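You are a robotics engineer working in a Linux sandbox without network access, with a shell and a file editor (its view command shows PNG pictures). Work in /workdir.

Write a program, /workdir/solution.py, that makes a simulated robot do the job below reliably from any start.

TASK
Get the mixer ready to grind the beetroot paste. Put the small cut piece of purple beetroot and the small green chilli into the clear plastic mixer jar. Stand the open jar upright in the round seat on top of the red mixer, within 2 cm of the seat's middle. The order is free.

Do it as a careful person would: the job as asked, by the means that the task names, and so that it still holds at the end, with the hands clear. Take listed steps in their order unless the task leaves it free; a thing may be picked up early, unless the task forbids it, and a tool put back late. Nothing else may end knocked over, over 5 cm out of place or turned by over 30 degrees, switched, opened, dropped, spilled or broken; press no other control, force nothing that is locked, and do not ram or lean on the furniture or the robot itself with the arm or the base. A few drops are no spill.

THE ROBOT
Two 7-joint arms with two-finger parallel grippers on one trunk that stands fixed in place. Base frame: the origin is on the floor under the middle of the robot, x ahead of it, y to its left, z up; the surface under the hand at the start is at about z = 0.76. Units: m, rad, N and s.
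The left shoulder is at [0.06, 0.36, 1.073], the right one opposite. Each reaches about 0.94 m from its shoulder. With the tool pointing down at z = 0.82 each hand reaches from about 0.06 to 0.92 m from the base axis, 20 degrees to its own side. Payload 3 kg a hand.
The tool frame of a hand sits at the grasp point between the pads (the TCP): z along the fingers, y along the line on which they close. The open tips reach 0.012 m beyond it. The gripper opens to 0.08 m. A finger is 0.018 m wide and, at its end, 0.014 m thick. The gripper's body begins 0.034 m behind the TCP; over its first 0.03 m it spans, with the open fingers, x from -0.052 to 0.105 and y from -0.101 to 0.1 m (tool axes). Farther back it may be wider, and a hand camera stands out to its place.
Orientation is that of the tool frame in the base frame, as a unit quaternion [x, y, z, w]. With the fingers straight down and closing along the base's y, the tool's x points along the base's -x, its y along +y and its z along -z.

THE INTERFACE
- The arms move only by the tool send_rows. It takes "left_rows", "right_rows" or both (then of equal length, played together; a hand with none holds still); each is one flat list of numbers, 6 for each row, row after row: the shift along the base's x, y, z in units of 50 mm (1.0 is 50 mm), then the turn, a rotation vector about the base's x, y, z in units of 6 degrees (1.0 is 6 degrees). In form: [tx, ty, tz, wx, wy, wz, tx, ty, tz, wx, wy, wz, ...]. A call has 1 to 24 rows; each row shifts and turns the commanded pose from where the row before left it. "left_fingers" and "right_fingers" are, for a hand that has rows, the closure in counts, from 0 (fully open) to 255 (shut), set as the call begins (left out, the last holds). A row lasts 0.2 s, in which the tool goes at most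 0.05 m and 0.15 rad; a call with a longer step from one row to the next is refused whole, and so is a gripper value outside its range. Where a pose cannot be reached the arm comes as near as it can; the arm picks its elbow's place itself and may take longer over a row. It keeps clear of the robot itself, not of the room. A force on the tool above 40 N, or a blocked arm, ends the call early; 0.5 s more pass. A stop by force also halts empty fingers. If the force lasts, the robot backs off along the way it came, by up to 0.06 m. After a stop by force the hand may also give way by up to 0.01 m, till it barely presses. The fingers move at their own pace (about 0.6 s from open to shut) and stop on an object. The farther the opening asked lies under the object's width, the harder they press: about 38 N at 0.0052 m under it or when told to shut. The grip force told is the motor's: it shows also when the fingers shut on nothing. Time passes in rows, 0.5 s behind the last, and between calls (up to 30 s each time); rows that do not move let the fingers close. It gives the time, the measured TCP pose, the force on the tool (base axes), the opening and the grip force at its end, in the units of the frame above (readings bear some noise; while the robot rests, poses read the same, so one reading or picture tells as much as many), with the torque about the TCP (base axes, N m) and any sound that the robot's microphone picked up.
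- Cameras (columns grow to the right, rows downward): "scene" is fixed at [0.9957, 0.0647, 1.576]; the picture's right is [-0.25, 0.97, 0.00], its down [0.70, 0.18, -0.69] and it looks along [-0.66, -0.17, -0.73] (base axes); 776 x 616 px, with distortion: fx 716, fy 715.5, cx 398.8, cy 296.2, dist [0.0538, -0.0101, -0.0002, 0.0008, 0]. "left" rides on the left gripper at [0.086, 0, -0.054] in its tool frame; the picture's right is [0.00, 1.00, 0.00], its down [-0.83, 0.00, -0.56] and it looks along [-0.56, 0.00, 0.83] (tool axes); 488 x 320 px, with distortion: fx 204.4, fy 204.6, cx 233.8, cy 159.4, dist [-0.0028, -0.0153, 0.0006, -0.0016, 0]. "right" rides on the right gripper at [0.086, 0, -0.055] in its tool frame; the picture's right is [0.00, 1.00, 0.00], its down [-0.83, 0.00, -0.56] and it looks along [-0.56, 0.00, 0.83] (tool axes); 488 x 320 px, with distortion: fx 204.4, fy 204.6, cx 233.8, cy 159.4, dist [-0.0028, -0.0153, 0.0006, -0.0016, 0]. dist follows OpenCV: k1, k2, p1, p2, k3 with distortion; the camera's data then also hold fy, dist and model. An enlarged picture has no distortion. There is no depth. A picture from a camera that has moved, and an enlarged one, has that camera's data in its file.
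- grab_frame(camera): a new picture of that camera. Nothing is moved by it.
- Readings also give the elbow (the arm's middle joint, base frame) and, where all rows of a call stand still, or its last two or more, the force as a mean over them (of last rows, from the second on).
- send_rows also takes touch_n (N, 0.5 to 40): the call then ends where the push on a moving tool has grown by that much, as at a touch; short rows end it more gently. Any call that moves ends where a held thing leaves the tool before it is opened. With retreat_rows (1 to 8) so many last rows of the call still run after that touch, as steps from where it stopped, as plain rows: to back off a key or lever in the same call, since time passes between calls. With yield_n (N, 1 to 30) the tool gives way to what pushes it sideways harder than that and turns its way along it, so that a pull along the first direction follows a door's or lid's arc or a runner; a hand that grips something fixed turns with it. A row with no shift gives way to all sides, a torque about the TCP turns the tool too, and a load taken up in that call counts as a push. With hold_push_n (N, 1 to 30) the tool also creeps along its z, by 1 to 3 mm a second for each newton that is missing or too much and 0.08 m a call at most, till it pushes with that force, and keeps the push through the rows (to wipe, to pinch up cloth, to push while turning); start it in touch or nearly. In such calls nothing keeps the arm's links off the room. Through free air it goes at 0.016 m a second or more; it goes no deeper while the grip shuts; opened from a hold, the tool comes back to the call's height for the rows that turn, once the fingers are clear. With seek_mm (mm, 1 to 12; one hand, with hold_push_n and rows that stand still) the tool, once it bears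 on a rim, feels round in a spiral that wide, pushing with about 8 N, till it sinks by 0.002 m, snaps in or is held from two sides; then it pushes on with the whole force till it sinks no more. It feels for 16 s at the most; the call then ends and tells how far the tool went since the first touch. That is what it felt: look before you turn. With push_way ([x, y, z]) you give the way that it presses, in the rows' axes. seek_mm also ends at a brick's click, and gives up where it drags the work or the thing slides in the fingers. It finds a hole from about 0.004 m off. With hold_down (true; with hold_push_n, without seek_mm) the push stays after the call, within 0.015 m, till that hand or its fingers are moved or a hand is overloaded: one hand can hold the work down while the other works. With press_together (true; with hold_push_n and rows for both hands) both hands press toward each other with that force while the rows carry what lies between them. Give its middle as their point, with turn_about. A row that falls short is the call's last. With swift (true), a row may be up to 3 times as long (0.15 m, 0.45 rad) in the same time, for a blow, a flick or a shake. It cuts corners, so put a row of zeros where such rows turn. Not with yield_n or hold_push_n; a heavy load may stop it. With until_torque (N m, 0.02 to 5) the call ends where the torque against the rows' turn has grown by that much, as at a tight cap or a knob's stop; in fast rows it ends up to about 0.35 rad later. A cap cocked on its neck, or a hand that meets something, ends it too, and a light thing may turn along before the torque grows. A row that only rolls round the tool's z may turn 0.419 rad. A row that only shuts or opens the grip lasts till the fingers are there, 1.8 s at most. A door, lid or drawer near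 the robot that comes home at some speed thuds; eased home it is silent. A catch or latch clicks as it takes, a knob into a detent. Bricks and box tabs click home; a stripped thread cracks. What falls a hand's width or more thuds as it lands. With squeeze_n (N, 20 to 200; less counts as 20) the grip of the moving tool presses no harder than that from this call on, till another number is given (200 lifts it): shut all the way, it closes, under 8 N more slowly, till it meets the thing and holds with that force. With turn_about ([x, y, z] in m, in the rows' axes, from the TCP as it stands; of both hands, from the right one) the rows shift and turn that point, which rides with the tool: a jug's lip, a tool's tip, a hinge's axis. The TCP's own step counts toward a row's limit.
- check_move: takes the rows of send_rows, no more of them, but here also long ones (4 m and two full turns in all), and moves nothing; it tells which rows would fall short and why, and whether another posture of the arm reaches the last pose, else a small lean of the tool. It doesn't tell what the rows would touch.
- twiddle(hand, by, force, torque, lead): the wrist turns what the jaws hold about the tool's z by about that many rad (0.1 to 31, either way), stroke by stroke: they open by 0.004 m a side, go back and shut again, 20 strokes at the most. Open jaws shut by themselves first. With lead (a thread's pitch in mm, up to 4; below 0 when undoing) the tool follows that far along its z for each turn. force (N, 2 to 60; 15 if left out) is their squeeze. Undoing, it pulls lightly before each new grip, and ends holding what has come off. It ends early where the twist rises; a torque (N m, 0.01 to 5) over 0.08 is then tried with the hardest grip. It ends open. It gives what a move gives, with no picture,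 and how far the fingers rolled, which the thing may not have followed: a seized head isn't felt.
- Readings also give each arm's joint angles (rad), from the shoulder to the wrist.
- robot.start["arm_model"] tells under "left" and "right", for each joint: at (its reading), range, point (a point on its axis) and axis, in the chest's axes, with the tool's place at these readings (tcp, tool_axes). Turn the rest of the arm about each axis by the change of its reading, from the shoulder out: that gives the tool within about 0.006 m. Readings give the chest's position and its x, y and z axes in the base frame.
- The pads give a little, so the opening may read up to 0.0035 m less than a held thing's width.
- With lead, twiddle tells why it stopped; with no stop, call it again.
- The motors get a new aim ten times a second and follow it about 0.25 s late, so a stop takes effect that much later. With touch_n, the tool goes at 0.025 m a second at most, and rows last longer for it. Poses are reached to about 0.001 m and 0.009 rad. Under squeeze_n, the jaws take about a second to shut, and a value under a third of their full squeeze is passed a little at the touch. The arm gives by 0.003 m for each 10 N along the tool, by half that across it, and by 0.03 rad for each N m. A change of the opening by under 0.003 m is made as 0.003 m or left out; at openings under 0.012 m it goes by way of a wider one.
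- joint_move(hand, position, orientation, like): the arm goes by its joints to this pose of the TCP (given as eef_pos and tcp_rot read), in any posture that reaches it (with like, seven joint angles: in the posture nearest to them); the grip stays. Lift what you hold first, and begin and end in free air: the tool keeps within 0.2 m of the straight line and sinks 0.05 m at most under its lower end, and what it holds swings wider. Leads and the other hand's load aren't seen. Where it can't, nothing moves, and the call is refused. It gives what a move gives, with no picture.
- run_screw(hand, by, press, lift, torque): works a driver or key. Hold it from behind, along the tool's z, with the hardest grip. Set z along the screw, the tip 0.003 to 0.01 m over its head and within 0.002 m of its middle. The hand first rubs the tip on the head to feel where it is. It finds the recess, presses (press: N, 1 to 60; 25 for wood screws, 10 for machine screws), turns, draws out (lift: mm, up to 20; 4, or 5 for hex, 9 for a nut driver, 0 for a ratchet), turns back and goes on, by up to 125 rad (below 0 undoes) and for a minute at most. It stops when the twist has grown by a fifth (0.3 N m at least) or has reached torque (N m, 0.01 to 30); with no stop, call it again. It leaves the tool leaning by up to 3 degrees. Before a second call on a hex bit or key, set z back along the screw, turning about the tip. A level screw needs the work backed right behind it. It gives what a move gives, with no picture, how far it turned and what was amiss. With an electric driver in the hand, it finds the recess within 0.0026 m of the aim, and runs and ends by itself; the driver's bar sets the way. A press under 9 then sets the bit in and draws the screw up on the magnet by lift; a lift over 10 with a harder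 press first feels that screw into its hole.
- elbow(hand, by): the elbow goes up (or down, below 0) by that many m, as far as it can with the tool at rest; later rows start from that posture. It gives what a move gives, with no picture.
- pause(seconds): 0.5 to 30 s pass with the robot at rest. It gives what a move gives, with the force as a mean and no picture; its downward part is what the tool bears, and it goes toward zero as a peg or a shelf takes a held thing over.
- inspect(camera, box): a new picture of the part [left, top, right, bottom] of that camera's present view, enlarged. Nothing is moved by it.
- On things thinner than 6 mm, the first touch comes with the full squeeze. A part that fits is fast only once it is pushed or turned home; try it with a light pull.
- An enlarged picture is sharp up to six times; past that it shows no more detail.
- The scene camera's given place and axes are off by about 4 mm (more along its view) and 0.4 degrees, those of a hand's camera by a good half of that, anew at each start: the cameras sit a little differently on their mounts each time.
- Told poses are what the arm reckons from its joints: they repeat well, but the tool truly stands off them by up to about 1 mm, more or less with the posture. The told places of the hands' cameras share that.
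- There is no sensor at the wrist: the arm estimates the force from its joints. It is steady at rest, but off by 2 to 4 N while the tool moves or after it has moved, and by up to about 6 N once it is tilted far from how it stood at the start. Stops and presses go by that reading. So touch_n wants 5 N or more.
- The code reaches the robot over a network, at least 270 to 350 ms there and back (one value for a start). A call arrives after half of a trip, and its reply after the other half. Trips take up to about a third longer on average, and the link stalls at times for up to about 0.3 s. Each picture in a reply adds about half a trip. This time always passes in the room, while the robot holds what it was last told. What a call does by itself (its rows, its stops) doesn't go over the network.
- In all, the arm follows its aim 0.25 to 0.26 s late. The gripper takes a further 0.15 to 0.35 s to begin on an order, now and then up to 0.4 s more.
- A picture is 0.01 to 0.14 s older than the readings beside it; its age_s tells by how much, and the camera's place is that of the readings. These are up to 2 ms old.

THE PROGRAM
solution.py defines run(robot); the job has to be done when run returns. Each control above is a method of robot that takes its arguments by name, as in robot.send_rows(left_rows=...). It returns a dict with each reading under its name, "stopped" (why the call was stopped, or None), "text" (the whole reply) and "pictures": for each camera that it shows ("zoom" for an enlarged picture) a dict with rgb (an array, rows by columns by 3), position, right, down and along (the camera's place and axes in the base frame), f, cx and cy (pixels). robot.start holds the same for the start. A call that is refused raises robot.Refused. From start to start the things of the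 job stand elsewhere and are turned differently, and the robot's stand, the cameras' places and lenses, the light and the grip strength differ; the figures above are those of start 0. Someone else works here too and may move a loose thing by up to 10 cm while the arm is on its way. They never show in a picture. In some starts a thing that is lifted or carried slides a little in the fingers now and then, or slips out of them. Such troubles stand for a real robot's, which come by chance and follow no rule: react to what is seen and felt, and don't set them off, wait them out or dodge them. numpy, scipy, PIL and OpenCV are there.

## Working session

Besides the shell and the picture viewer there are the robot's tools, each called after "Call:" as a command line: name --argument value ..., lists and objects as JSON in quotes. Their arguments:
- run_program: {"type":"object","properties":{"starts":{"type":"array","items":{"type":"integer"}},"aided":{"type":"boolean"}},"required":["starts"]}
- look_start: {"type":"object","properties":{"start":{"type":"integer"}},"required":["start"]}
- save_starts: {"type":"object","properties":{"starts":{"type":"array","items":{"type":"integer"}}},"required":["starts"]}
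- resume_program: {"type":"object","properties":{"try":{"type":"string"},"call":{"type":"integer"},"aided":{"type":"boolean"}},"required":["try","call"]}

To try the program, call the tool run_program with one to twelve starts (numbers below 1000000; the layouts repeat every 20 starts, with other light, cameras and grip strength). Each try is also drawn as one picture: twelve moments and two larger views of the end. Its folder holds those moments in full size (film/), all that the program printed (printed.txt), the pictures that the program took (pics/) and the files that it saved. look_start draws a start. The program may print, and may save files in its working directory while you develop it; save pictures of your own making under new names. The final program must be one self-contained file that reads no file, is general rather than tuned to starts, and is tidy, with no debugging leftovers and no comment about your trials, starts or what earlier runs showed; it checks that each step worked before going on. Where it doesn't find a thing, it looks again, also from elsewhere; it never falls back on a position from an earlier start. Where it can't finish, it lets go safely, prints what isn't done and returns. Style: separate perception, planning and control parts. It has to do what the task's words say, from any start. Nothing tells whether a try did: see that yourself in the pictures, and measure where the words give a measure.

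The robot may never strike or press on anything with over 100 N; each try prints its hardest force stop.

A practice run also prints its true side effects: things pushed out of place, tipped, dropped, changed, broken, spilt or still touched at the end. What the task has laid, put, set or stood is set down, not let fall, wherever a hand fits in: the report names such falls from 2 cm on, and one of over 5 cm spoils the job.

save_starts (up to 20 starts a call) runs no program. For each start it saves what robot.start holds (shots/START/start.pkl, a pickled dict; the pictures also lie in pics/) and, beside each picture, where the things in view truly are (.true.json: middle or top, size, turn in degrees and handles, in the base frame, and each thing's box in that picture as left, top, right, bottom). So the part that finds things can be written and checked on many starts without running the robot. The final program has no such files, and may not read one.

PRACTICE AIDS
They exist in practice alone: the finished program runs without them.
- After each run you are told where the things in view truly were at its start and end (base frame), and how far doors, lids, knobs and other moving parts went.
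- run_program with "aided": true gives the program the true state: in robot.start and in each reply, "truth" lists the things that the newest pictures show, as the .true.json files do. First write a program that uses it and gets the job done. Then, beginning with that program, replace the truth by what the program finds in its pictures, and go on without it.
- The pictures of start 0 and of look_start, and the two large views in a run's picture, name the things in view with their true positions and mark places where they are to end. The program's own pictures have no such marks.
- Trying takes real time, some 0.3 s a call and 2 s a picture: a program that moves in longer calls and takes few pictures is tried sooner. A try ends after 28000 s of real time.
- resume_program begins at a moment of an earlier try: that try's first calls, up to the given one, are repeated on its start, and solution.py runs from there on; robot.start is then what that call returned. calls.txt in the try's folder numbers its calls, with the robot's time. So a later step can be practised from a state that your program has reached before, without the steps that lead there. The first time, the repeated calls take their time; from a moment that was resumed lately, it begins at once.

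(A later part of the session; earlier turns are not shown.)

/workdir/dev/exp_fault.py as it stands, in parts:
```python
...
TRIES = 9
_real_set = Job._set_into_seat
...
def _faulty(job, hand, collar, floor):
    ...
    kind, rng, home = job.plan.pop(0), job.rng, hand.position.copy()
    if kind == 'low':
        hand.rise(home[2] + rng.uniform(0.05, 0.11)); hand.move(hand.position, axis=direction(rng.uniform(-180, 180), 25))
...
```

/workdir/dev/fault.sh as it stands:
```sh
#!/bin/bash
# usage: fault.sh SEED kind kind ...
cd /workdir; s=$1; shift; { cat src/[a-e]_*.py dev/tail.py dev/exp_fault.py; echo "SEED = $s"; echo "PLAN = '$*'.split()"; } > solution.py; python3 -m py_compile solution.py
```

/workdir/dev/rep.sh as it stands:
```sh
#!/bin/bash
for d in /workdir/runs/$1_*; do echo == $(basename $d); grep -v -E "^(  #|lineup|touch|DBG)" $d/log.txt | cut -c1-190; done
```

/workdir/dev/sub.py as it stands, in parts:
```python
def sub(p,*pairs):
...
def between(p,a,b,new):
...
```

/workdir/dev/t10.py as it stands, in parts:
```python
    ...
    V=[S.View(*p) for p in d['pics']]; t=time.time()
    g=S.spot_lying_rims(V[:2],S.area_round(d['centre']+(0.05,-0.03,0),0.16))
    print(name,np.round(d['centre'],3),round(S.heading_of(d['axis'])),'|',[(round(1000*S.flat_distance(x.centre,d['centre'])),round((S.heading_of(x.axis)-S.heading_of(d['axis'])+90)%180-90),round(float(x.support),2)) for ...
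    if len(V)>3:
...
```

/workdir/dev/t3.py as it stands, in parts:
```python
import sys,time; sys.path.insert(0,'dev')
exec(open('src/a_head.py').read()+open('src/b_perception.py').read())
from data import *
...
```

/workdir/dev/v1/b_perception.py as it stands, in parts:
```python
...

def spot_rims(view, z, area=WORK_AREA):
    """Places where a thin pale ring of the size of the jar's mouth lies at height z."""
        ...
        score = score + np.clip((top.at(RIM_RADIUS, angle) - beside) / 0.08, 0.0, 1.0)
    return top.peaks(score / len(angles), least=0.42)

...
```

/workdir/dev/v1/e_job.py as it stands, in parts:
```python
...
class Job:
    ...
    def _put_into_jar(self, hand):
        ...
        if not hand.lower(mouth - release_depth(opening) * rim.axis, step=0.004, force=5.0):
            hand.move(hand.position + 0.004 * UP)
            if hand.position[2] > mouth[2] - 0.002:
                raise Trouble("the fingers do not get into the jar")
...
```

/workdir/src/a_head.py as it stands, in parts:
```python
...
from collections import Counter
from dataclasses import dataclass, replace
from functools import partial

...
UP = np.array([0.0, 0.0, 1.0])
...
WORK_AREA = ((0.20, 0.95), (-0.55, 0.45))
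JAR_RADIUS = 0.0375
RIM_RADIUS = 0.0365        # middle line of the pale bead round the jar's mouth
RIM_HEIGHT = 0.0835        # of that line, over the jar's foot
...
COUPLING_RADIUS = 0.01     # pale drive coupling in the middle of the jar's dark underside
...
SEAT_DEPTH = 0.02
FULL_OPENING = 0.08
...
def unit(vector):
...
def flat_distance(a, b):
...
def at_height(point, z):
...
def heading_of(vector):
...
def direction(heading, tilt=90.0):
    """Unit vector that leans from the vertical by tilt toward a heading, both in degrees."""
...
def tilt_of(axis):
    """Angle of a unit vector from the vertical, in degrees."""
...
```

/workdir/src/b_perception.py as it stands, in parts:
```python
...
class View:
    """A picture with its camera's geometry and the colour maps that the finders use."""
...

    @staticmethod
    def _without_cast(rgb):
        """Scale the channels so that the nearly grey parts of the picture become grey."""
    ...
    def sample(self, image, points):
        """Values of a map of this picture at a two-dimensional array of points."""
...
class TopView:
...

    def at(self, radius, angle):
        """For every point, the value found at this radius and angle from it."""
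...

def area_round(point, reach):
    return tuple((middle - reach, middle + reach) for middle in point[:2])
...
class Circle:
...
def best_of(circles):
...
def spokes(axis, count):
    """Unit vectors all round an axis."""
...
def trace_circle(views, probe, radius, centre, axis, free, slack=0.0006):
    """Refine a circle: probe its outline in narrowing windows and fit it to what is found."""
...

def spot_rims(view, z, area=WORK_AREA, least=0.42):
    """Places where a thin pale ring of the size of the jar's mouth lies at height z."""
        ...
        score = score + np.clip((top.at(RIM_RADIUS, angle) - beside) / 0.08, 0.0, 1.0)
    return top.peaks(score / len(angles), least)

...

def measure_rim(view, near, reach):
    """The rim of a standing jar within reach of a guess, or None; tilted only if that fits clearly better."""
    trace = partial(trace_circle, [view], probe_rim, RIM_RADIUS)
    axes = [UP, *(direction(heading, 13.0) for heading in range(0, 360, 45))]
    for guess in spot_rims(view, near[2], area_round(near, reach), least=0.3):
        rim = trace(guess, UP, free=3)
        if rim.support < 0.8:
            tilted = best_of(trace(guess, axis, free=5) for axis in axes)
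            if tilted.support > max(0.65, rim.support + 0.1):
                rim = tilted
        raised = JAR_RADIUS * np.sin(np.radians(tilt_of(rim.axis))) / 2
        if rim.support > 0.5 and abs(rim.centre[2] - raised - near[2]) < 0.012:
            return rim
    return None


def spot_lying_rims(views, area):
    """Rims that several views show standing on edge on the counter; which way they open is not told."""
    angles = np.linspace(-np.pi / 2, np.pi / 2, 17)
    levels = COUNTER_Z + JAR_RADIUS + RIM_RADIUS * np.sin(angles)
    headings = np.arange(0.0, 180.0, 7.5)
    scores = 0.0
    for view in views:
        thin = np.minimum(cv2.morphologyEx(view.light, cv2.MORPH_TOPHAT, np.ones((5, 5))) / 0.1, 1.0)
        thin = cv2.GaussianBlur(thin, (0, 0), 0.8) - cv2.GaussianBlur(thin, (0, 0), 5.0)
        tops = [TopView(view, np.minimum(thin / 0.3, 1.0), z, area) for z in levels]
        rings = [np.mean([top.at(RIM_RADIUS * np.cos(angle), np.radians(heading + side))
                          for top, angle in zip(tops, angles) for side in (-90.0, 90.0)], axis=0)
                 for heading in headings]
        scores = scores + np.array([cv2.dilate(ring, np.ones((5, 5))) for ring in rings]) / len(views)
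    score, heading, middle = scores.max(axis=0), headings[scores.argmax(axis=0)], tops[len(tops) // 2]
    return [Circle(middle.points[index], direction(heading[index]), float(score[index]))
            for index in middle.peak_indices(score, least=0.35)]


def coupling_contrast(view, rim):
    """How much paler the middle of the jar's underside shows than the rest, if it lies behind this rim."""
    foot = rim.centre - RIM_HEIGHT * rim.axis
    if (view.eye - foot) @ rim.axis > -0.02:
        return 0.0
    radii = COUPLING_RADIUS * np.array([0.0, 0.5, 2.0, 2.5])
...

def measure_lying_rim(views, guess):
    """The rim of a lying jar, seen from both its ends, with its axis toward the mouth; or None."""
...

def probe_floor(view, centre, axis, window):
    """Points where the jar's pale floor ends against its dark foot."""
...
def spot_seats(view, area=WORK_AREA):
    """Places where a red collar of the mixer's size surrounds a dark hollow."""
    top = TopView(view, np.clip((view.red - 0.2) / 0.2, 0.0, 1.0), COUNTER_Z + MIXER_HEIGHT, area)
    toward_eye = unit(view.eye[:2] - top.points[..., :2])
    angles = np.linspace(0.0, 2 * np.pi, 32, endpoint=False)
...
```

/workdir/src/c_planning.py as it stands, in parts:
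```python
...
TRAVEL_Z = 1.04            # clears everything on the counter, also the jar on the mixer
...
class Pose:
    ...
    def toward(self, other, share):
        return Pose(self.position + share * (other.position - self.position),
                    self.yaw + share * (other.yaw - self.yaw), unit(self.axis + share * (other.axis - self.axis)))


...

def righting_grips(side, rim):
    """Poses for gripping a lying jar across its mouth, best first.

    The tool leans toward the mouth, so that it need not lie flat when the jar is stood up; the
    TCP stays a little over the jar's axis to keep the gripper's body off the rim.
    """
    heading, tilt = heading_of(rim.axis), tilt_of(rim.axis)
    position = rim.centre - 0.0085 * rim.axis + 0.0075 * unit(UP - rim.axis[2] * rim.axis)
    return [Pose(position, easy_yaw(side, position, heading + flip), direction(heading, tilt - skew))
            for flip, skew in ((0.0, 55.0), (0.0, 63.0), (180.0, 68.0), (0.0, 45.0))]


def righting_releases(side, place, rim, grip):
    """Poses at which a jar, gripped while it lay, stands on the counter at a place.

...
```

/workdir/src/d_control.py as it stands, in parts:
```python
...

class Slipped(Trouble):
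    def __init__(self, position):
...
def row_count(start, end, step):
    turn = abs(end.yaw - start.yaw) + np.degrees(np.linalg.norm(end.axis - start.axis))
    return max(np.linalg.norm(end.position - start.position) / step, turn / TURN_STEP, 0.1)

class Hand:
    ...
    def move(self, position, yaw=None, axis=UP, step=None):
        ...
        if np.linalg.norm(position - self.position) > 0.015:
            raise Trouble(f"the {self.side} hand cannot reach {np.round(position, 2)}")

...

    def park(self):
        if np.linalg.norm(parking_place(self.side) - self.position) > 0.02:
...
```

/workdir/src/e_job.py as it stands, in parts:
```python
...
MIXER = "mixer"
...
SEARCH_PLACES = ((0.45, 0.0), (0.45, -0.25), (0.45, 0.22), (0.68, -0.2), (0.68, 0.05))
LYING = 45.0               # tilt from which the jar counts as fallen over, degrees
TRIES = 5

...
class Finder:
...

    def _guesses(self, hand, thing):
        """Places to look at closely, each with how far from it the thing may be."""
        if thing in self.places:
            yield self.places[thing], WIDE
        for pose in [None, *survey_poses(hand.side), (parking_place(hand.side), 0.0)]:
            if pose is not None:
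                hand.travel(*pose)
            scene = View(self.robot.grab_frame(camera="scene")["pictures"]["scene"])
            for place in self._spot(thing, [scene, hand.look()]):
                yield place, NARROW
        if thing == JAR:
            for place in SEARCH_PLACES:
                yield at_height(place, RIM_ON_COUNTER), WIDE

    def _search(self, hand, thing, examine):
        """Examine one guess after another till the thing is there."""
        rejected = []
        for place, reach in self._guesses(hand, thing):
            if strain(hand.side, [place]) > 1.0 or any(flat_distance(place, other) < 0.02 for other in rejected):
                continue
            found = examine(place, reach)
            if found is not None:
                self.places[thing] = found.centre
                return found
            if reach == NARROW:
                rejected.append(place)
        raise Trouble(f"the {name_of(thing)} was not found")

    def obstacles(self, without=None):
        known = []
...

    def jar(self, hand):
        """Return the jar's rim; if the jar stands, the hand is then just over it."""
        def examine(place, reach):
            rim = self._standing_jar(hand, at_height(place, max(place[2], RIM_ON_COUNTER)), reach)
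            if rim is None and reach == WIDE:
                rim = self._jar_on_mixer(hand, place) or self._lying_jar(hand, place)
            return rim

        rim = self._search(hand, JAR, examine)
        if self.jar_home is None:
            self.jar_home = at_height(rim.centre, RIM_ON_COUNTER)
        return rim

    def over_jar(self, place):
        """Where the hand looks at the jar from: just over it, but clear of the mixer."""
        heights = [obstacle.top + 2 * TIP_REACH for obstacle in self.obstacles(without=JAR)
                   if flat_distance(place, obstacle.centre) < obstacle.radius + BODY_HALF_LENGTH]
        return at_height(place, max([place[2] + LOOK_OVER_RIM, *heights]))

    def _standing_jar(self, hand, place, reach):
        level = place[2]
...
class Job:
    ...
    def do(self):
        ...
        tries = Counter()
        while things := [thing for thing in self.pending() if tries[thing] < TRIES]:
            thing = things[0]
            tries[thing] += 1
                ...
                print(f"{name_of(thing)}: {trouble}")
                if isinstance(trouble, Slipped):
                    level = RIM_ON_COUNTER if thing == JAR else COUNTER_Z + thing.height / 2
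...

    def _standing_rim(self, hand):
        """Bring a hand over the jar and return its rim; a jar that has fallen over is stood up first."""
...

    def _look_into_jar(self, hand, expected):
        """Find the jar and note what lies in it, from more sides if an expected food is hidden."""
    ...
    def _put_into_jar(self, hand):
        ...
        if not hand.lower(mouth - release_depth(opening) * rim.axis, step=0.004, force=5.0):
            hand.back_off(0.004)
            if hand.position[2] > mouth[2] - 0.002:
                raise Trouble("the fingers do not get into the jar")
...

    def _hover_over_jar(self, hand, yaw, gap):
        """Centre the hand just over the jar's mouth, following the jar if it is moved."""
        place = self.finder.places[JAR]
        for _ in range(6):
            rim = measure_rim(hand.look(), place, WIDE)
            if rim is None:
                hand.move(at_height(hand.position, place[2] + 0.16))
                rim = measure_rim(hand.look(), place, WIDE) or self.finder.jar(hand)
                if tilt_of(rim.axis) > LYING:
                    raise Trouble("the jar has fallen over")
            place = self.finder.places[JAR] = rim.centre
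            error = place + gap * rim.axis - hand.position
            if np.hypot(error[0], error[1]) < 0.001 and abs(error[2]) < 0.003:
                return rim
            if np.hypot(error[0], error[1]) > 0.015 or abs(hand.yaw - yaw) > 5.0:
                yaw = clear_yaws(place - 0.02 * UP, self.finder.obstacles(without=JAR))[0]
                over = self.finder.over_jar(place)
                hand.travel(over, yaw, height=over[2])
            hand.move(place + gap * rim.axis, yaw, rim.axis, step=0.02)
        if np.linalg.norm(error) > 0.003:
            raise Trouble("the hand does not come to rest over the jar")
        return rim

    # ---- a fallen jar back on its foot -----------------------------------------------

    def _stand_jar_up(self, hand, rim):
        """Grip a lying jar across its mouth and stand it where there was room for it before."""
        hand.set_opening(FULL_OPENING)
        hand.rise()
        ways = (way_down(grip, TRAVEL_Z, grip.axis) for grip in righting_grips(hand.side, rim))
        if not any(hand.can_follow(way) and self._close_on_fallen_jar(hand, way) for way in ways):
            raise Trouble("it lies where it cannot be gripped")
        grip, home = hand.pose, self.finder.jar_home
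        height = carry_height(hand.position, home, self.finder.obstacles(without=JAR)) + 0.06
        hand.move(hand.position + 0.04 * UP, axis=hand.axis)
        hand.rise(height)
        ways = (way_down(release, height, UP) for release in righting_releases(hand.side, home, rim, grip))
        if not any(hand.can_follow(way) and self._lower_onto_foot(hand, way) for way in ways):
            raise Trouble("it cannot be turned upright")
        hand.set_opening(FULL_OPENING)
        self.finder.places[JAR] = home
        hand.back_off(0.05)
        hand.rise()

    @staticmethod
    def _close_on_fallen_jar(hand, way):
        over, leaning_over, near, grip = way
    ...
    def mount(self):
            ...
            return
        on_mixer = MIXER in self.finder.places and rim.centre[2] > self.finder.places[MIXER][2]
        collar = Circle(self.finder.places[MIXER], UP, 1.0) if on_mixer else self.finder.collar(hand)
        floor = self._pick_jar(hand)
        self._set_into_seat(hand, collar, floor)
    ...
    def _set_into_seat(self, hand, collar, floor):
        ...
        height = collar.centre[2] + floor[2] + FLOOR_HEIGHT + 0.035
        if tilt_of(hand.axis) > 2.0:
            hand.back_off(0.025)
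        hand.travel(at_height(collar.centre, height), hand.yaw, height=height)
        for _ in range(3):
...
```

```bash
cd /workdir && dev/rep.sh 013
```

```text
== 013_start0
the beetroot piece is in the jar
green chilli: it has moved; looking again
the green chilli is in the jar
seat check [-0.2392  0.2778 -0.15  ]
mixer jar: row 7 steps farther than a row can; nothing moved
seat check [-0.2425  0.2666 -0.1498]
RES cock [('mixer', [0.632, -0.25, 0.96], 19), ('beetr', [0.64, -0.238, 0.937], 33), ('green', [0.64, -0.254, 0.93], 22)]
mixer jar: it slipped out of the fingers
mixer jar: the mixer jar was not found
mixer jar: the mixer jar was not found
mixer jar: the mixer jar was not found
seat check [-0.0069 -0.0048  0.0101]
RES plate [('mixer', [0.537, 0.161, 0.815], 16), ('beetr', [0.545, 0.18, 0.792], 21), ('green', [0.547, 0.156, 0.785], 20)]
mixer jar: it slipped out of the fingers
seat check [-0.0705  0.2824 -0.1426]
beetroot piece: the left hand cannot reach [ 0.4  -0.29  1.04]
beetroot piece: the left hand cannot reach [ 0.4  -0.29  1.04]
beetroot piece: the left hand cannot reach [ 0.4  -0.29  1.04]
beetroot piece: the left hand cannot reach [ 0.4  -0.29  1.04]
beetroot piece: the left hand cannot reach [ 0.4  -0.29  1.04]
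beetroot piece: the left hand cannot reach [ 0.4  -0.29  1.04]
beetroot piece: the left hand cannot reach [ 0.4  -0.29  1.04]
beetroot piece: the left hand cannot reach [ 0.4  -0.29  1.04]
green chilli: the left hand cannot reach [ 0.4  -0.29  1.04]
green chilli: the left hand cannot reach [ 0.4  -0.29  1.04]
green chilli: the left hand cannot reach [ 0.4  -0.29  1.04]
green chilli: the left hand cannot reach [ 0.4  -0.29  1.04]
green chilli: the left hand cannot reach [ 0.4  -0.29  1.04]
green chilli: the left hand cannot reach [ 0.4  -0.29  1.04]
green chilli: the left hand cannot reach [ 0.4  -0.29  1.04]
green chilli: the left hand cannot reach [ 0.4  -0.29  1.04]
seat check [-0.07    0.2832 -0.1427]
mixer jar: the mixer was not found
seat check [-0.0702  0.2829 -0.1423]
mixer jar: the mixer was not found
Not done: the beetroot piece is not in the jar
Not done: the green chilli is not in the jar
Not done: the mixer jar is not in the seat
== 013_start3
the beetroot piece is in the jar
the green chilli is in the jar
seat check [-0.1676  0.2346 -0.1501]
mixer jar: it slipped out of the fingers
mixer jar: it lies on its side; standing it up
seat check [-0.169   0.2312 -0.1503]
RES cock [('mixer', [0.638, -0.312, 0.959], 21), ('beetr', [0.639, -0.29, 0.939], 72), ('green', [0.656, -0.3, 0.936], 99)]
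mixer jar: it slipped out of the fingers
seat check [ 0.008  -0.0043  0.0095]
mixer jar: the hand does not come to rest over the jar
seat check [ 0.0081 -0.005   0.0097]
mixer jar: the hand does not come to rest over the jar
seat check [ 0.007  -0.0051  0.0097]
mixer jar: the hand does not come to rest over the jar
seat check [ 0.0081 -0.004   0.0097]
mixer jar: the hand does not come to rest over the jar
seat check [ 0.007  -0.0046  0.0098]
mixer jar: the hand does not come to rest over the jar
seat check [ 0.0082 -0.0049  0.0098]
mixer jar: the hand does not come to rest over the jar
seat check [ 0.0075 -0.0053  0.01  ]
mixer jar: the hand does not come to rest over the jar
Not done: the mixer jar is not in the seat
== 013_start4
the beetroot piece is in the jar
the green chilli is in the jar
seat check [-0.1459  0.1701 -0.1501]
mixer jar: row 7 steps farther than a row can; nothing moved
seat check [-0.1472  0.1633 -0.1498]
RES cock [('mixer', [0.53, -0.262, 0.96], 15), ('beetr', [0.528, -0.275, 0.934], 104), ('green', [0.527, -0.284, 0.927], 69)]
mixer jar: it slipped out of the fingers
seat check [-0.0011  0.0051  0.0086]
mixer jar: the right hand was stopped: stopped in row 7 (right hand): the force on the tool passed its limit at 48 N (the readings are from after the stop); the commanded pose is now the mea
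seat check [-0.0034  0.0043  0.0081]
RES low [('mixer', [0.505, -0.254, 0.963], 54), ('beetr', [0.509, -0.263, 0.936], 102), ('green', [0.508, -0.277, 0.935], 67)]
mixer jar: it slipped out of the fingers
mixer jar: the right hand cannot reach [0.45 0.22 1.04]
mixer jar: the right hand cannot reach [0.66 0.1  1.04]
mixer jar: the right hand cannot reach [0.66 0.1  1.04]
mixer jar: the right hand cannot reach [0.66 0.1  1.04]
mixer jar: the right hand cannot reach [0.66 0.1  1.04]
Not done: the mixer jar is not in the seat
```

```bash
cd /workdir && L=runs/013_start0/log.txt; n=$(grep -n "seat check \[-0.0069" $L | cut -d: -f1); sed -n "$((n-3)),$((n+32))p" $L | cut -c1-175; echo; L=runs/013_start4/log.txt; n=$(grep -n "seat check \[-0.0011" $L | cut -d: -f1); sed -n "$((n)),$((n+16))p" $L | cut -c1-175; echo;  L=runs/013_start3/log.txt; n=$(grep -n "seat check \[ 0.008 " $L | head -1| cut -d: -f1); sed -n "$((n)),$((n+14))p" $L | cut -c1-175
```

```text
  #592 t1288 r [0.6433, -0.2435, 1.079] o0.08 F[-0.1, 0.6, 1.3] _standing_jar/travel/move  
  #593 grab_frame right _jar_on_mixer/_standing_jar/look 
  #594 grab_frame right mount/_look_into_jar/look 
seat check [-0.0069 -0.0048  0.0101]
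  #595 t1290 r [0.6445, -0.242, 1.0834] o0.08 F[-0.5, 0.6, 0.5] _standing_jar/travel/move  
  #596 grab_frame right examine/_standing_jar/look 
  #597 grab_frame right _pick_jar/_hover_over_jar/look 
  #598 t1294 r [0.6507, -0.2391, 1.0176] o0.08 F[-0.4, 0.8, 0.7] _pick_jar/_hover_over_jar/move  
  #599 grab_frame right _pick_jar/_hover_over_jar/look 
  #600 t1298 r [0.6371, -0.2461, 0.9754] o0.08 F[0.2, -1.6, 0.4] mount/_pick_jar/lower  
  #601 t1300 r [0.6373, -0.2461, 0.9758] o0.0752 F[0.2, -1.5, 0.5] mount/_pick_jar/grip  
  #602 t1301 r [0.6373, -0.2461, 0.9758] o0.0752 F[0.2, -1.5, 0.4] mount/_pick_jar/grip  
  #603 t1306 r [0.5094, 0.16, 0.8997] o0.0752 F[0.1, -0.7, -0.2] _faulty/travel/move  
  #604 t1310 r [0.5099, 0.1598, 0.8326] o0.0752 F[0.7, 0.1, 1.7] mount/_faulty/lower stopped in row 16 (right hand): the force on the tool changed by as much as was asked; the
  #605 t1312 r [0.5098, 0.1597, 0.8314] o0.08 F[0.1, 0.0, 0.3] mount/_faulty/set_opening  
  #606 t1314 r [0.509, 0.159, 0.8719] o0.08 F[0.3, -0.5, -0.1] _faulty/back_off/move  
  #607 t1316 r [0.5091, 0.1592, 1.0398] o0.08 F[0.4, 0.4, 0.5] _faulty/rise/move  
  #608 pause  _run_code/mount/_faulty 
  #609 grab_frame scene mount/_faulty/_tell 
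  #610 grab_frame right mount/_faulty/_tell 
RES plate [('mixer', [0.537, 0.161, 0.815], 16), ('beetr', [0.545, 0.18, 0.792], 21), ('green', [0.547, 0.156, 0.785], 20)]
mixer jar: it slipped out of the fingers
  #611 t1322 r [0.51, 0.1598, 1.0399] o0.08 F[-0.3, 0.3, 0.1] _standing_jar/travel/move  
  #612 grab_frame right examine/_standing_jar/look 
  #613 t1324 r [0.5488, 0.1626, 0.9285] o0.08 F[-1.0, -0.1, 1.3] _standing_jar/travel/move  
  #614 grab_frame right examine/_standing_jar/look 
  #615 t1327 r [0.5491, 0.1623, 1.0404] o0.08 F[1.1, -0.4, 0.8] travel/rise/move  
  #616 t1328 r [0.5538, 0.0692, 1.0399] o0.08 F[-0.5, 0.5, 1.3] _standing_jar/travel/move  
  #617 t1330 r [0.5525, 0.0696, 0.9278] o0.08 F[-0.3, 1.4, 1.6] _standing_jar/travel/move  
  #618 grab_frame right examine/_standing_jar/look 
  #619 t1332 r [0.5544, 0.0401, 0.9284] o0.08 F[-0.7, 1.1, 0.1] _standing_jar/travel/move  
  #620 grab_frame right examine/_standing_jar/look 
  #621 grab_frame right mount/_look_into_jar/look 
  #622 t1336 r [0.5553, 0.03, 0.9622] o0.08 F[-1.0, 0.2, 0.0] mount/_look_into_jar/move  
  #623 grab_frame right mount/_look_into_jar/look 
  #624 t1341 r [0.5562, 0.0297, 0.9616] o0.08 F[-0.2, -0.1, 1.0] mount/_look_into_jar/move  

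seat check [-0.0011  0.0051  0.0086]
  #143 t238 r [0.5331, -0.2729, 1.0847] o0.08 F[-0.7, 0.0, 0.7] _standing_jar/travel/move  
  #144 grab_frame right examine/_standing_jar/look 
  #145 grab_frame right _pick_jar/_hover_over_jar/look 
  #146 t241 r [0.5343, -0.2774, 1.0183] o0.08 F[-1.1, -0.3, 0.8] _pick_jar/_hover_over_jar/move  
  #147 grab_frame right _pick_jar/_hover_over_jar/look 
  #148 t244 r [0.5343, -0.277, 1.1607] o0.08 F[-0.4, -0.4, -2.0] _pick_jar/_hover_over_jar/move  
  #149 grab_frame right _pick_jar/_hover_over_jar/look 
  #150 t248 r [0.5343, -0.2775, 1.0187] o0.08 F[-0.6, -1.0, 0.8] _pick_jar/_hover_over_jar/move  
  #151 grab_frame right _pick_jar/_hover_over_jar/look 
  #152 t251 r [0.5316, -0.2659, 0.9773] o0.08 F[0.6, -0.7, 1.7] mount/_pick_jar/lower  
  #153 t253 r [0.5314, -0.2663, 0.9774] o0.075 F[1.0, -0.9, 4.6] mount/_pick_jar/grip  
  #154 t254 r [0.5314, -0.2663, 0.9774] o0.075 F[1.2, -0.7, 4.5] mount/_pick_jar/grip  
  #155 t256 r [0.5434, -0.1941, 0.9809] o0.0766 F[1.7, -2.6, 6.7] _faulty/travel/move stopped in row 7 (right hand): the force on the tool passed its limit at 48 N (the readin
mixer jar: the right hand was stopped: stopped in row 7 (right hand): the force on the tool passed its limit at 48 N (the readings are from after the stop); the commanded pose
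  #156 t258 r [0.5424, -0.1928, 1.038] o0.0747 F[-0.1, -1.3, -2.9] travel/rise/move  ['stops so far: 1, the hardest at 48 N']
  #157 t260 r [0.5317, -0.2665, 1.0403] o0.0747 F[0.3, 0.1, -1.8] put_back/travel/move  ['stops so far: 1, the hardest at 48 N']

seat check [ 0.008  -0.0043  0.0095]
  #174 t308 r [0.6236, -0.3046, 1.083] o0.08 F[-2.3, -0.5, -2.0] _standing_jar/travel/move  
  #175 grab_frame right examine/_standing_jar/look 
  #176 grab_frame right _pick_jar/_hover_over_jar/look 
  #177 t312 r [0.6175, -0.3028, 1.0183] o0.08 F[-1.3, 1.7, -1.8] _pick_jar/_hover_over_jar/move  
  #178 grab_frame right _pick_jar/_hover_over_jar/look 
  #179 t314 r [0.6173, -0.3035, 1.1584] o0.08 F[-1.2, 0.6, -0.6] _pick_jar/_hover_over_jar/move  
  #180 grab_frame right _pick_jar/_hover_over_jar/look 
  #181 t318 r [0.6172, -0.3037, 1.0174] o0.08 F[-1.2, 0.5, -1.9] _pick_jar/_hover_over_jar/move  
  #182 grab_frame right _pick_jar/_hover_over_jar/look 
  #183 t321 r [0.6168, -0.303, 1.1583] o0.08 F[-1.7, 1.7, -1.8] _pick_jar/_hover_over_jar/move  
  #184 grab_frame right _pick_jar/_hover_over_jar/look 
  #185 t325 r [0.6172, -0.3043, 1.0191] o0.08 F[-2.1, 0.3, -2.4] _pick_jar/_hover_over_jar/move  
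  #186 grab_frame right _pick_jar/_hover_over_jar/look 
  #187 t328 r [0.6166, -0.3044, 1.1586] o0.08 F[-1.1, -1.5, -2.1] _pick_jar/_hover_over_jar/move  
```

```bash
cd /workdir && python3 - <<'E'
import sys; sys.path.insert(0,'dev')
from sub import *
between('src/b_perception.py','def measure_rim(view, near, reach):','def probe_floor','''def measure_rim(view, near, reach):
    """The rim of an upright jar within reach of a guess, or None."""
    trace = partial(trace_circle, [view], probe_rim, RIM_RADIUS)
    for guess in spot_rims(view, near[2], area_round(near, reach)):
        rim = trace(guess, UP, free=3)
        if rim.support > 0.5 and abs(rim.centre[2] - near[2]) < 0.012:
            if tilt_of(trace(rim.centre, UP, free=5).axis) < 5.0:
                return rim
    return None


def spot_fallen_rims(views, area, ground):
    """Rims that several views agree on, for a jar that leans or lies on ground at some height."""
    axes = [UP, *(direction(heading, 16.0) for heading in range(0, 360, 30)),
            *(direction(heading) for heading in np.arange(0.0, 180.0, 7.5))]
    heights = [ground + RIM_HEIGHT * axis[2] + JAR_RADIUS * np.hypot(axis[0], axis[1]) for axis in axes]
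    scores = 0.0
    for view in views:
        thin = np.minimum(cv2.morphologyEx(view.light, cv2.MORPH_TOPHAT, np.ones((5, 5))) / 0.1, 1.0)
        thin = np.minimum((cv2.GaussianBlur(thin, (0, 0), 0.8) - cv2.GaussianBlur(thin, (0, 0), 5.0)) / 0.3, 1.0)
        top_at = cache(partial(TopView, view, thin, area=area))
        rings = [np.mean([top_at(0.003 * round((height + z) / 0.003)).shifted(x, y)
                          for x, y, z in RIM_RADIUS * spokes(axis, 32)], axis=0)
                 for axis, height in zip(axes, heights)]
        scores = scores + np.array([cv2.dilate(ring, np.ones((5, 5))) for ring in rings]) / len(views)
    score, best, points = scores.max(axis=0), scores.argmax(axis=0), top_at(ground).points
    return [Circle(at_height(points[index], heights[best[index]]), axes[best[index]], float(score[index]))
            for index in peaks_of(score, least=0.3)]


def coupling_contrast(view, rim):
    """How much paler the middle of the jar's underside shows than the rest, if it lies behind this rim."""
    foot = rim.centre - RIM_HEIGHT * rim.axis
    if (view.eye - foot) @ rim.axis > -0.02:
        return 0.0
    radii = COUPLING_RADIUS * np.array([0.0, 0.5, 2.0, 2.5])
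    light = view.sample(view.light, foot + radii[:, None, None] * spokes(rim.axis, 16))
    return float(np.median(light[:2]) - np.percentile(light[2:], 85))


def measure_fallen_rim(views, guess):
    """The rim of a leaning or lying jar, seen from opposite sides, with its axis toward the mouth; or None."""
    shifts = [level + up * UP for up in (0.0, 0.008, 0.016) for level in (np.zeros(3), *0.006 * spokes(UP, 4))]
    rim = best_of(trace_circle(views, probe_rim, RIM_RADIUS, guess.centre + shift, guess.axis, free=5)
                  for shift in shifts)
    if tilt_of(rim.axis) < LYING_TILT:
        return rim if rim.support > 0.6 else None
    both_ways = [rim, replace(rim, axis=-rim.axis)]
    contrasts = [max(coupling_contrast(view, way) for view in views) for way in both_ways]
    return both_ways[np.argmax(contrasts)] if rim.support > 0.35 and max(contrasts) > 0.05 else None


''')
between('src/b_perception.py','    def at(self, radius, angle):','def area_round','''    def shifted(self, x, y):
        """For every point, the value found this far from it."""
        rows, columns = self.points.shape[:2]
        row, column = (self.BORDER + int(round(shift / self.STEP)) for shift in (x, y))
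        return self.image[row:row + rows, column:column + columns]

    def at(self, radius, angle):
        return self.shifted(radius * np.cos(angle), radius * np.sin(angle))

    def peaks(self, score, least):
        return [self.points[index].copy() for index in peaks_of(score, least)]


def peaks_of(score, least, count=3):
    """Rows and columns of the highest peaks of a score map, well apart, best first."""
    score = cv2.GaussianBlur(score.astype(np.float32), (0, 0), 0.8)
    found = []
    while len(found) < count and score.max() >= least:
        row, column = np.unravel_index(score.argmax(), score.shape)
        found.append((row, column))
        cv2.circle(score, (int(column), int(row)), 40, 0.0, -1)
    return found


''')
sub('src/b_perception.py',('def spot_rims(view, z, area=WORK_AREA, least=0.42):','def spot_rims(view, z, area=WORK_AREA):'),
('top.peaks(score / len(angles), least)','top.peaks(score / len(angles), least=0.42)'))
sub('src/a_head.py',('from functools import partial','from functools import cache, partial'),
("\nMIXER_HEIGHT","LYING_TILT = 55.0          # degrees from which the jar lies rather than leans\n\nMIXER_HEIGHT"))
sub('src/c_planning.py',
('''        return Pose(self.position + share * (other.position - self.position),
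                    self.yaw + share * (other.yaw - self.yaw), unit(self.axis + share * (other.axis - self.axis)))
''','''        lean = (1.0 - share) * leaning(self.axis).as_rotvec() + share * leaning(other.axis).as_rotvec()
        return Pose(self.position + share * (other.position - self.position),
                    self.yaw + share * (other.yaw - self.yaw), Rotation.from_rotvec(lean).apply(UP))
'''),
('''    """Poses for gripping a lying jar across its mouth, best first.

    The tool leans toward the mouth, so that it need not lie flat when the jar is stood up; the
    TCP stays a little over the jar's axis to keep the gripper's body off the rim.
    """
    heading, tilt = heading_of(rim.axis), tilt_of(rim.axis)
''','''    """Poses for gripping a leaning or lying jar across its mouth, best first.

    Over a lying jar the tool leans toward the mouth, so that it need not lie flat when the jar is
    stood up; the TCP stays a little over the jar's axis to keep the gripper's body off the rim.
    """
    heading, tilt = heading_of(rim.axis), tilt_of(rim.axis)
    if tilt < LYING_TILT:
        position = rim.centre - 0.021 * rim.axis
        return [Pose(position, yaw, rim.axis) for yaw in clear_yaws(position, obstacles)[:5]]
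'''),
('def righting_grips(side, rim):','def righting_grips(side, rim, obstacles):'),
('''    return [Pose(position, easy_yaw(side, position, heading + flip), direction(heading, tilt - skew))
            for flip, skew in ((0.0, 55.0), (0.0, 63.0), (180.0, 68.0), (0.0, 45.0))]
''','''    return [Pose(position, easy_yaw(side, position, heading + flip), direction(heading, tilt - skew))
            for flip, skew in ((0.0, 55.0), (0.0, 63.0), (180.0, 68.0), (0.0, 45.0))]
'''),
('gripped while it lay,','gripped while it leant or lay,'))
sub('src/d_control.py',
('''class Slipped(Trouble):''','''class OutOfReach(Trouble):
    pass


class NotFound(Trouble):
    def __init__(self, thing, name):
        super().__init__(f"the {name} was not found")
        self.thing = thing


class Slipped(Trouble):'''),
('''    turn = abs(end.yaw - start.yaw) + np.degrees(np.linalg.norm(end.axis - start.axis))
''','''    lean = leaning(end.axis).as_rotvec(degrees=True) - leaning(start.axis).as_rotvec(degrees=True)
    turn = abs(end.yaw - start.yaw) + np.linalg.norm(lean)
'''),
('raise Trouble(f"the {self.side} hand cannot reach','raise OutOfReach(f"the {self.side} hand cannot reach'),
('''    def park(self):''','''    def look_from(self, position, yaw):
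        """Take a picture from a pose, or from as near to it as the arm gets."""
        with suppress(OutOfReach):
            self.travel(position, yaw, height=max(position[2], TRAVEL_Z))
        return self.look()

    def park(self):'''))
sub('src/a_head.py',('from dataclasses','from contextlib import suppress\nfrom dataclasses'))

between('src/e_job.py','    def _guesses(self, hand, thing):','    def obstacles(self','''    def _guesses(self, hand, thing):
        """Places to look at closely, each with how far from it the thing may be."""
        if thing in self.places:
            yield self.places[thing], WIDE
        for pose in [None, *survey_poses(hand.side), (parking_place(hand.side), 0.0)]:
            view = hand.look() if pose is None else hand.look_from(*pose)
            scene = View(self.robot.grab_frame(camera="scene")["pictures"]["scene"])
            for place in self._spot(thing, [scene, view]):
                yield place, NARROW
        if thing == JAR:
            for place in SEARCH_PLACES:
                yield at_height(place, RIM_ON_COUNTER), WIDE

    def _search(self, hand, thing, examine):
        """Examine one guess after another till the thing is there."""
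        rejected = []
        for place, reach in self._guesses(hand, thing):
            if strain(hand.side, [place]) > 1.0 or any(flat_distance(place, other) < 0.02 for other in rejected):
                continue
            with suppress(OutOfReach):
                found = examine(place, reach)
                if found is not None:
                    self.places[thing] = found.centre
                    return found
            if reach == NARROW:
                rejected.append(place)
        raise NotFound(thing, name_of(thing))

''')
between('src/e_job.py','    def jar(self, hand):','    def over_jar','''    def jar(self, hand):
        """Return the jar's rim; if the jar stands upright, the hand is then just over it."""
        def examine(place, reach):
            spots = [at_height(place, RIM_ON_COUNTER)]
            if MIXER in self.places and flat_distance(place, self.places[MIXER]) < reach + NARROW:
                spots.insert(0, self.places[MIXER] + (RIM_HEIGHT - SEAT_DEPTH) * UP)
            for look in (self._upright_jar, self._fallen_jar) if reach == WIDE else (self._upright_jar,):
                for spot in spots:
                    rim = look(hand, spot, reach)
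                    if rim is not None:
                        return rim
            return None

        rim = self._search(hand, JAR, examine)
        if self.jar_home is None:
            self.jar_home = at_height(rim.centre, RIM_ON_COUNTER)
        return rim

''')
between('src/e_job.py','    def _standing_jar(self','    @staticmethod\n    def _calibrate','''    def _upright_jar(self, hand, place, reach):
        level = place[2]
        if flat_distance(place, hand.position) > 0.03 or hand.position[2] > level + 1.5 * LOOK_OVER_RIM:
            rim = measure_rim(hand.look_from(at_height(place, max(TRAVEL_Z, level + LOOK_OVER_RIM)), 0.0), place, reach)
            if rim is None:
                return None
            place = at_height(rim.centre, level)
        for _ in range(3):
            hand.travel(self.over_jar(place), 0.0)
            rim = measure_rim(hand.look(), place, reach)
            if rim is None or flat_distance(rim.centre, place) < 0.01:
                break
            place = at_height(rim.centre, level)
        if rim is not None and hand.camera_offset is None:
            rim = self._calibrate(hand, rim)
        return rim

    @staticmethod
    def _fallen_jar(hand, place, reach):
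        """Look at a place from all sides, since glare may hide the rim, then at each find from two sides."""
        side, ground = hand.side, place[2] - RIM_HEIGHT
        views = [hand.look_from(*viewpoint(side, place, -heading * SIDES[side], 0.06, ground + 0.28))
                 for heading in (-40.0, 30.0, 100.0, 170.0)]
        for guess in spot_fallen_rims(views, area_round(place, reach + NARROW), ground):
            lies = tilt_of(guess.axis) > LYING_TILT
            heading, back = (heading_of(guess.axis), 0.12) if lies else (0.0, 0.0)
            views = [hand.look_from(*viewpoint(side, guess.centre, heading + flip, back, ground + 0.24))
                     for flip in (0.0, 180.0)]
            rim = measure_fallen_rim(views, guess)
            if rim is not None:
                return rim
        return None

''')
sub('src/e_job.py',('LYING = 45.0               # tilt from which the jar counts as fallen over, degrees\n',''),
('''        while things := [thing for thing in self.pending() if tries[thing] < TRIES]:
''','''        while things := [thing for thing in self.pending() if max(tries[thing], tries[JAR]) < TRIES]:
'''),
('''                if isinstance(trouble, Slipped):''','''                if isinstance(trouble, NotFound):
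                    tries[trouble.thing] += 2
                if isinstance(trouble, Slipped):'''),
('''            hand.back_off(0.004)
''','''            hand.move(hand.position + 0.004 * UP)
'''),
('''        if tilt_of(hand.axis) > 2.0:
            hand.back_off(0.025)
''',''),
('''        on_mixer = MIXER in self.finder.places and rim.centre[2] > self.finder.places[MIXER][2]
        collar = Circle(self.finder.places[MIXER], UP, 1.0) if on_mixer else self.finder.collar(hand)
''','''        if MIXER in self.finder.places and rim.centre[2] > self.finder.places[MIXER][2]:
            self._stand_jar_up(hand, rim)
        collar = self.finder.collar(hand)
'''),
('righting_grips(hand.side, rim))','righting_grips(hand.side, rim, obstacles))'))
between('src/e_job.py','    def _standing_rim(self','    def _look_into_jar','''    def _upright_rim(self, hand):
        """Bring a hand over the jar and return its rim; a jar that leans or lies is stood up first."""
        for _ in range(3):
            rim = self.finder.jar(hand)
            if tilt_of(rim.axis) < 3.0 or self._stands_in_seat(rim):
                hand.travel(self.finder.over_jar(rim.centre), 0.0)
                return rim
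            print(f"mixer jar: it is {tilt_of(rim.axis):.0f} degrees off upright; standing it up")
            self._stand_jar_up(hand if strain(hand.side, [rim.centre]) < 0.85 else self._hand_for([JAR], hand.side), rim)
            self._use(hand.side)
        raise Trouble("the jar does not stay upright")

''')
between('src/e_job.py','    def _hover_over_jar(self','    # ---- a fallen jar','''    def _hover_over_jar(self, hand, yaw, gap):
        """Centre the hand just over the jar's mouth, following the jar if it is moved."""
        place = self.finder.places[JAR]
        for _ in range(6):
            rim = measure_rim(hand.look(), place, WIDE)
            if rim is None:
                hand.move(at_height(hand.position, place[2] + 0.16))
                rim = measure_rim(hand.look(), place, WIDE) or self.finder.jar(hand)
                if tilt_of(rim.axis) > 7.0:
                    raise Trouble("the jar no longer stands upright")
            place = self.finder.places[JAR] = rim.centre
            error = place + gap * UP - hand.position
            if np.hypot(error[0], error[1]) < 0.001 and abs(error[2]) < 0.003:
                return rim
            if np.hypot(error[0], error[1]) > 0.015 or abs(hand.yaw - yaw) > 5.0:
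                yaw = clear_yaws(place - 0.02 * UP, self.finder.obstacles(without=JAR))[0]
                over = self.finder.over_jar(place)
                hand.travel(over, yaw, height=over[2])
            hand.move(place + gap * UP, yaw, step=0.02)
        if np.linalg.norm(error) > 0.003:
            raise Trouble("the hand does not come to rest over the jar")
        return rim

''')
between('src/e_job.py','    def _stand_jar_up(self','    @staticmethod\n    def _close_on_fallen_jar','''    def _stand_jar_up(self, hand, rim):
        """Grip a jar that leans or lies and stand it on the counter where there was room for it before."""
        obstacles, home = self.finder.obstacles(without=JAR), self.finder.jar_home
        height = max(TRAVEL_Z, rim.centre[2] + 0.1)
        hand.set_opening(FULL_OPENING)
        hand.rise(height)
        ways = (way_down(grip, height, grip.axis) for grip in righting_grips(hand.side, rim, obstacles))
        if not any(hand.can_follow(way) and self._close_on_fallen_jar(hand, way) for way in ways):
            raise Trouble("it lies where it cannot be gripped")
        grip, height = hand.pose, carry_height(hand.position, home, obstacles) + 0.05
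        hand.move(hand.position + 0.04 * (UP if tilt_of(rim.axis) > LYING_TILT else rim.axis), axis=hand.axis)
        hand.rise(height)
        ways = (way_down(release, height, UP) for release in righting_releases(hand.side, home, rim, grip))
        if not any(hand.can_follow(way) and self._lower_onto_foot(hand, way) for way in ways):
            raise Trouble("it cannot be turned upright")
        hand.set_opening(FULL_OPENING)
        self.finder.places[JAR] = home
        hand.back_off(0.05)
        hand.rise()

''')
s=open('src/e_job.py').read().replace('_standing_rim','_upright_rim').replace('            hand.back_off(0.05)\n        hand.rise()\n        return False','            hand.back_off(0.05)\n        hand.rise(over.position[2])\n        return False'); open('src/e_job.py','w').write(s)
sub('dev/exp_fault.py',("    if kind == 'low':","    hand.move(hand.position + 0.03 * UP)\n    if home[2] > 0.9: return _real_set(job, hand, collar, floor)\n    if kind == 'low':"))
s=open('dev/t10.py').read().replace("S.spot_lying_rims(V[:2],S.area_round(d['centre']+(0.05,-0.03,0),0.16))","S.spot_fallen_rims(V[:2],S.area_round(d['centre']+(0.05,-0.03,0),0.16),0.76)").replace('measure_lying_rim','measure_fallen_rim').replace("round(float(x.support),2))","round(S.tilt_of(x.axis)),round(float(x.support),2))").replace('g[:2]','g[:3]'); open('dev/t10.py','w').write(s)
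E
dev/build.sh final; python3 dev/t10.py | cut -c1-220
```

```text
1431 solution.py
009_start10 [0.721 0.116 0.802] 27 | [(91, 78, 90, 0.59), (89, 63, 90, 0.54), (92, 33, 90, 0.45)] 1.2
       None       None       None
010_start0 [0.357 0.012 0.797] -159 | [(81, -21, 90, 0.5), (90, -21, 90, 0.5), (92, -21, 90, 0.48)] 1.2
       None       None       None
010_start0 [0.375 0.045 0.799] 39 | [(103, -39, 90, 0.5), (103, -39, 90, 0.5), (119, -39, 90, 0.48)] 1.2
       None       None       None
010_start0 [0.299 0.044 0.799] 113 | [(39, 67, 90, 0.5), (91, 67, 90, 0.49), (75, 67, 90, 0.45)] 1.1
       None       None       None
012_start2 [0.541 0.075 0.797] 67 | [(0, 1, 90, 0.76), (217, 16, 90, 0.45), (138, 1, 90, 0.41)] 1.3
       (array([ 0., -0.,  0.]), 1.0, 0.95, [0.27, 0.0])       None       None
012_start2 [ 0.477 -0.02   0.798] 176 | [(1, -3, 90, 0.95), (193, 79, 90, 0.42), (45, 87, 90, 0.36)] 1.4
       (array([0., 0., 0.]), 1.0, 0.99, [0.5, 0.0])       None       None
012_start2 [ 0.386 -0.021  0.798] 142 | [(1, 0, 90, 0.78), (111, 38, 90, 0.59), (62, 38, 90, 0.57)] 1.3
       (array([ 0., -0.,  0.]), 1.0, 0.99, [0.54, 0.0])       None       None
012_start2 [ 0.397 -0.065  0.797] -85 | [(1, 2, 90, 0.61), (143, 85, 90, 0.58), (106, 85, 90, 0.55)] 1.3
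       (array([ 0.,  0., -0.]), 1.0, 0.96, [0.39, 0.0])       None       None
012_start8 [ 0.475 -0.062  0.797] -95 | [(1, -2, 90, 0.88), (189, -10, 90, 0.57), (166, -47, 90, 0.38)] 1.3
       (array([-0.,  0.,  0.]), 1.0, 0.99, [0.4, 0.0])       None       None
006 [0.33  0.163 0.798] 90 | [(6, 8, 90, 0.9), (119, -90, 90, 0.61), (65, -90, 90, 0.58)] 1.3
```

```bash
cd /workdir && dev/fault.sh 0 tip cock plate low
```

```text
(no output)
```

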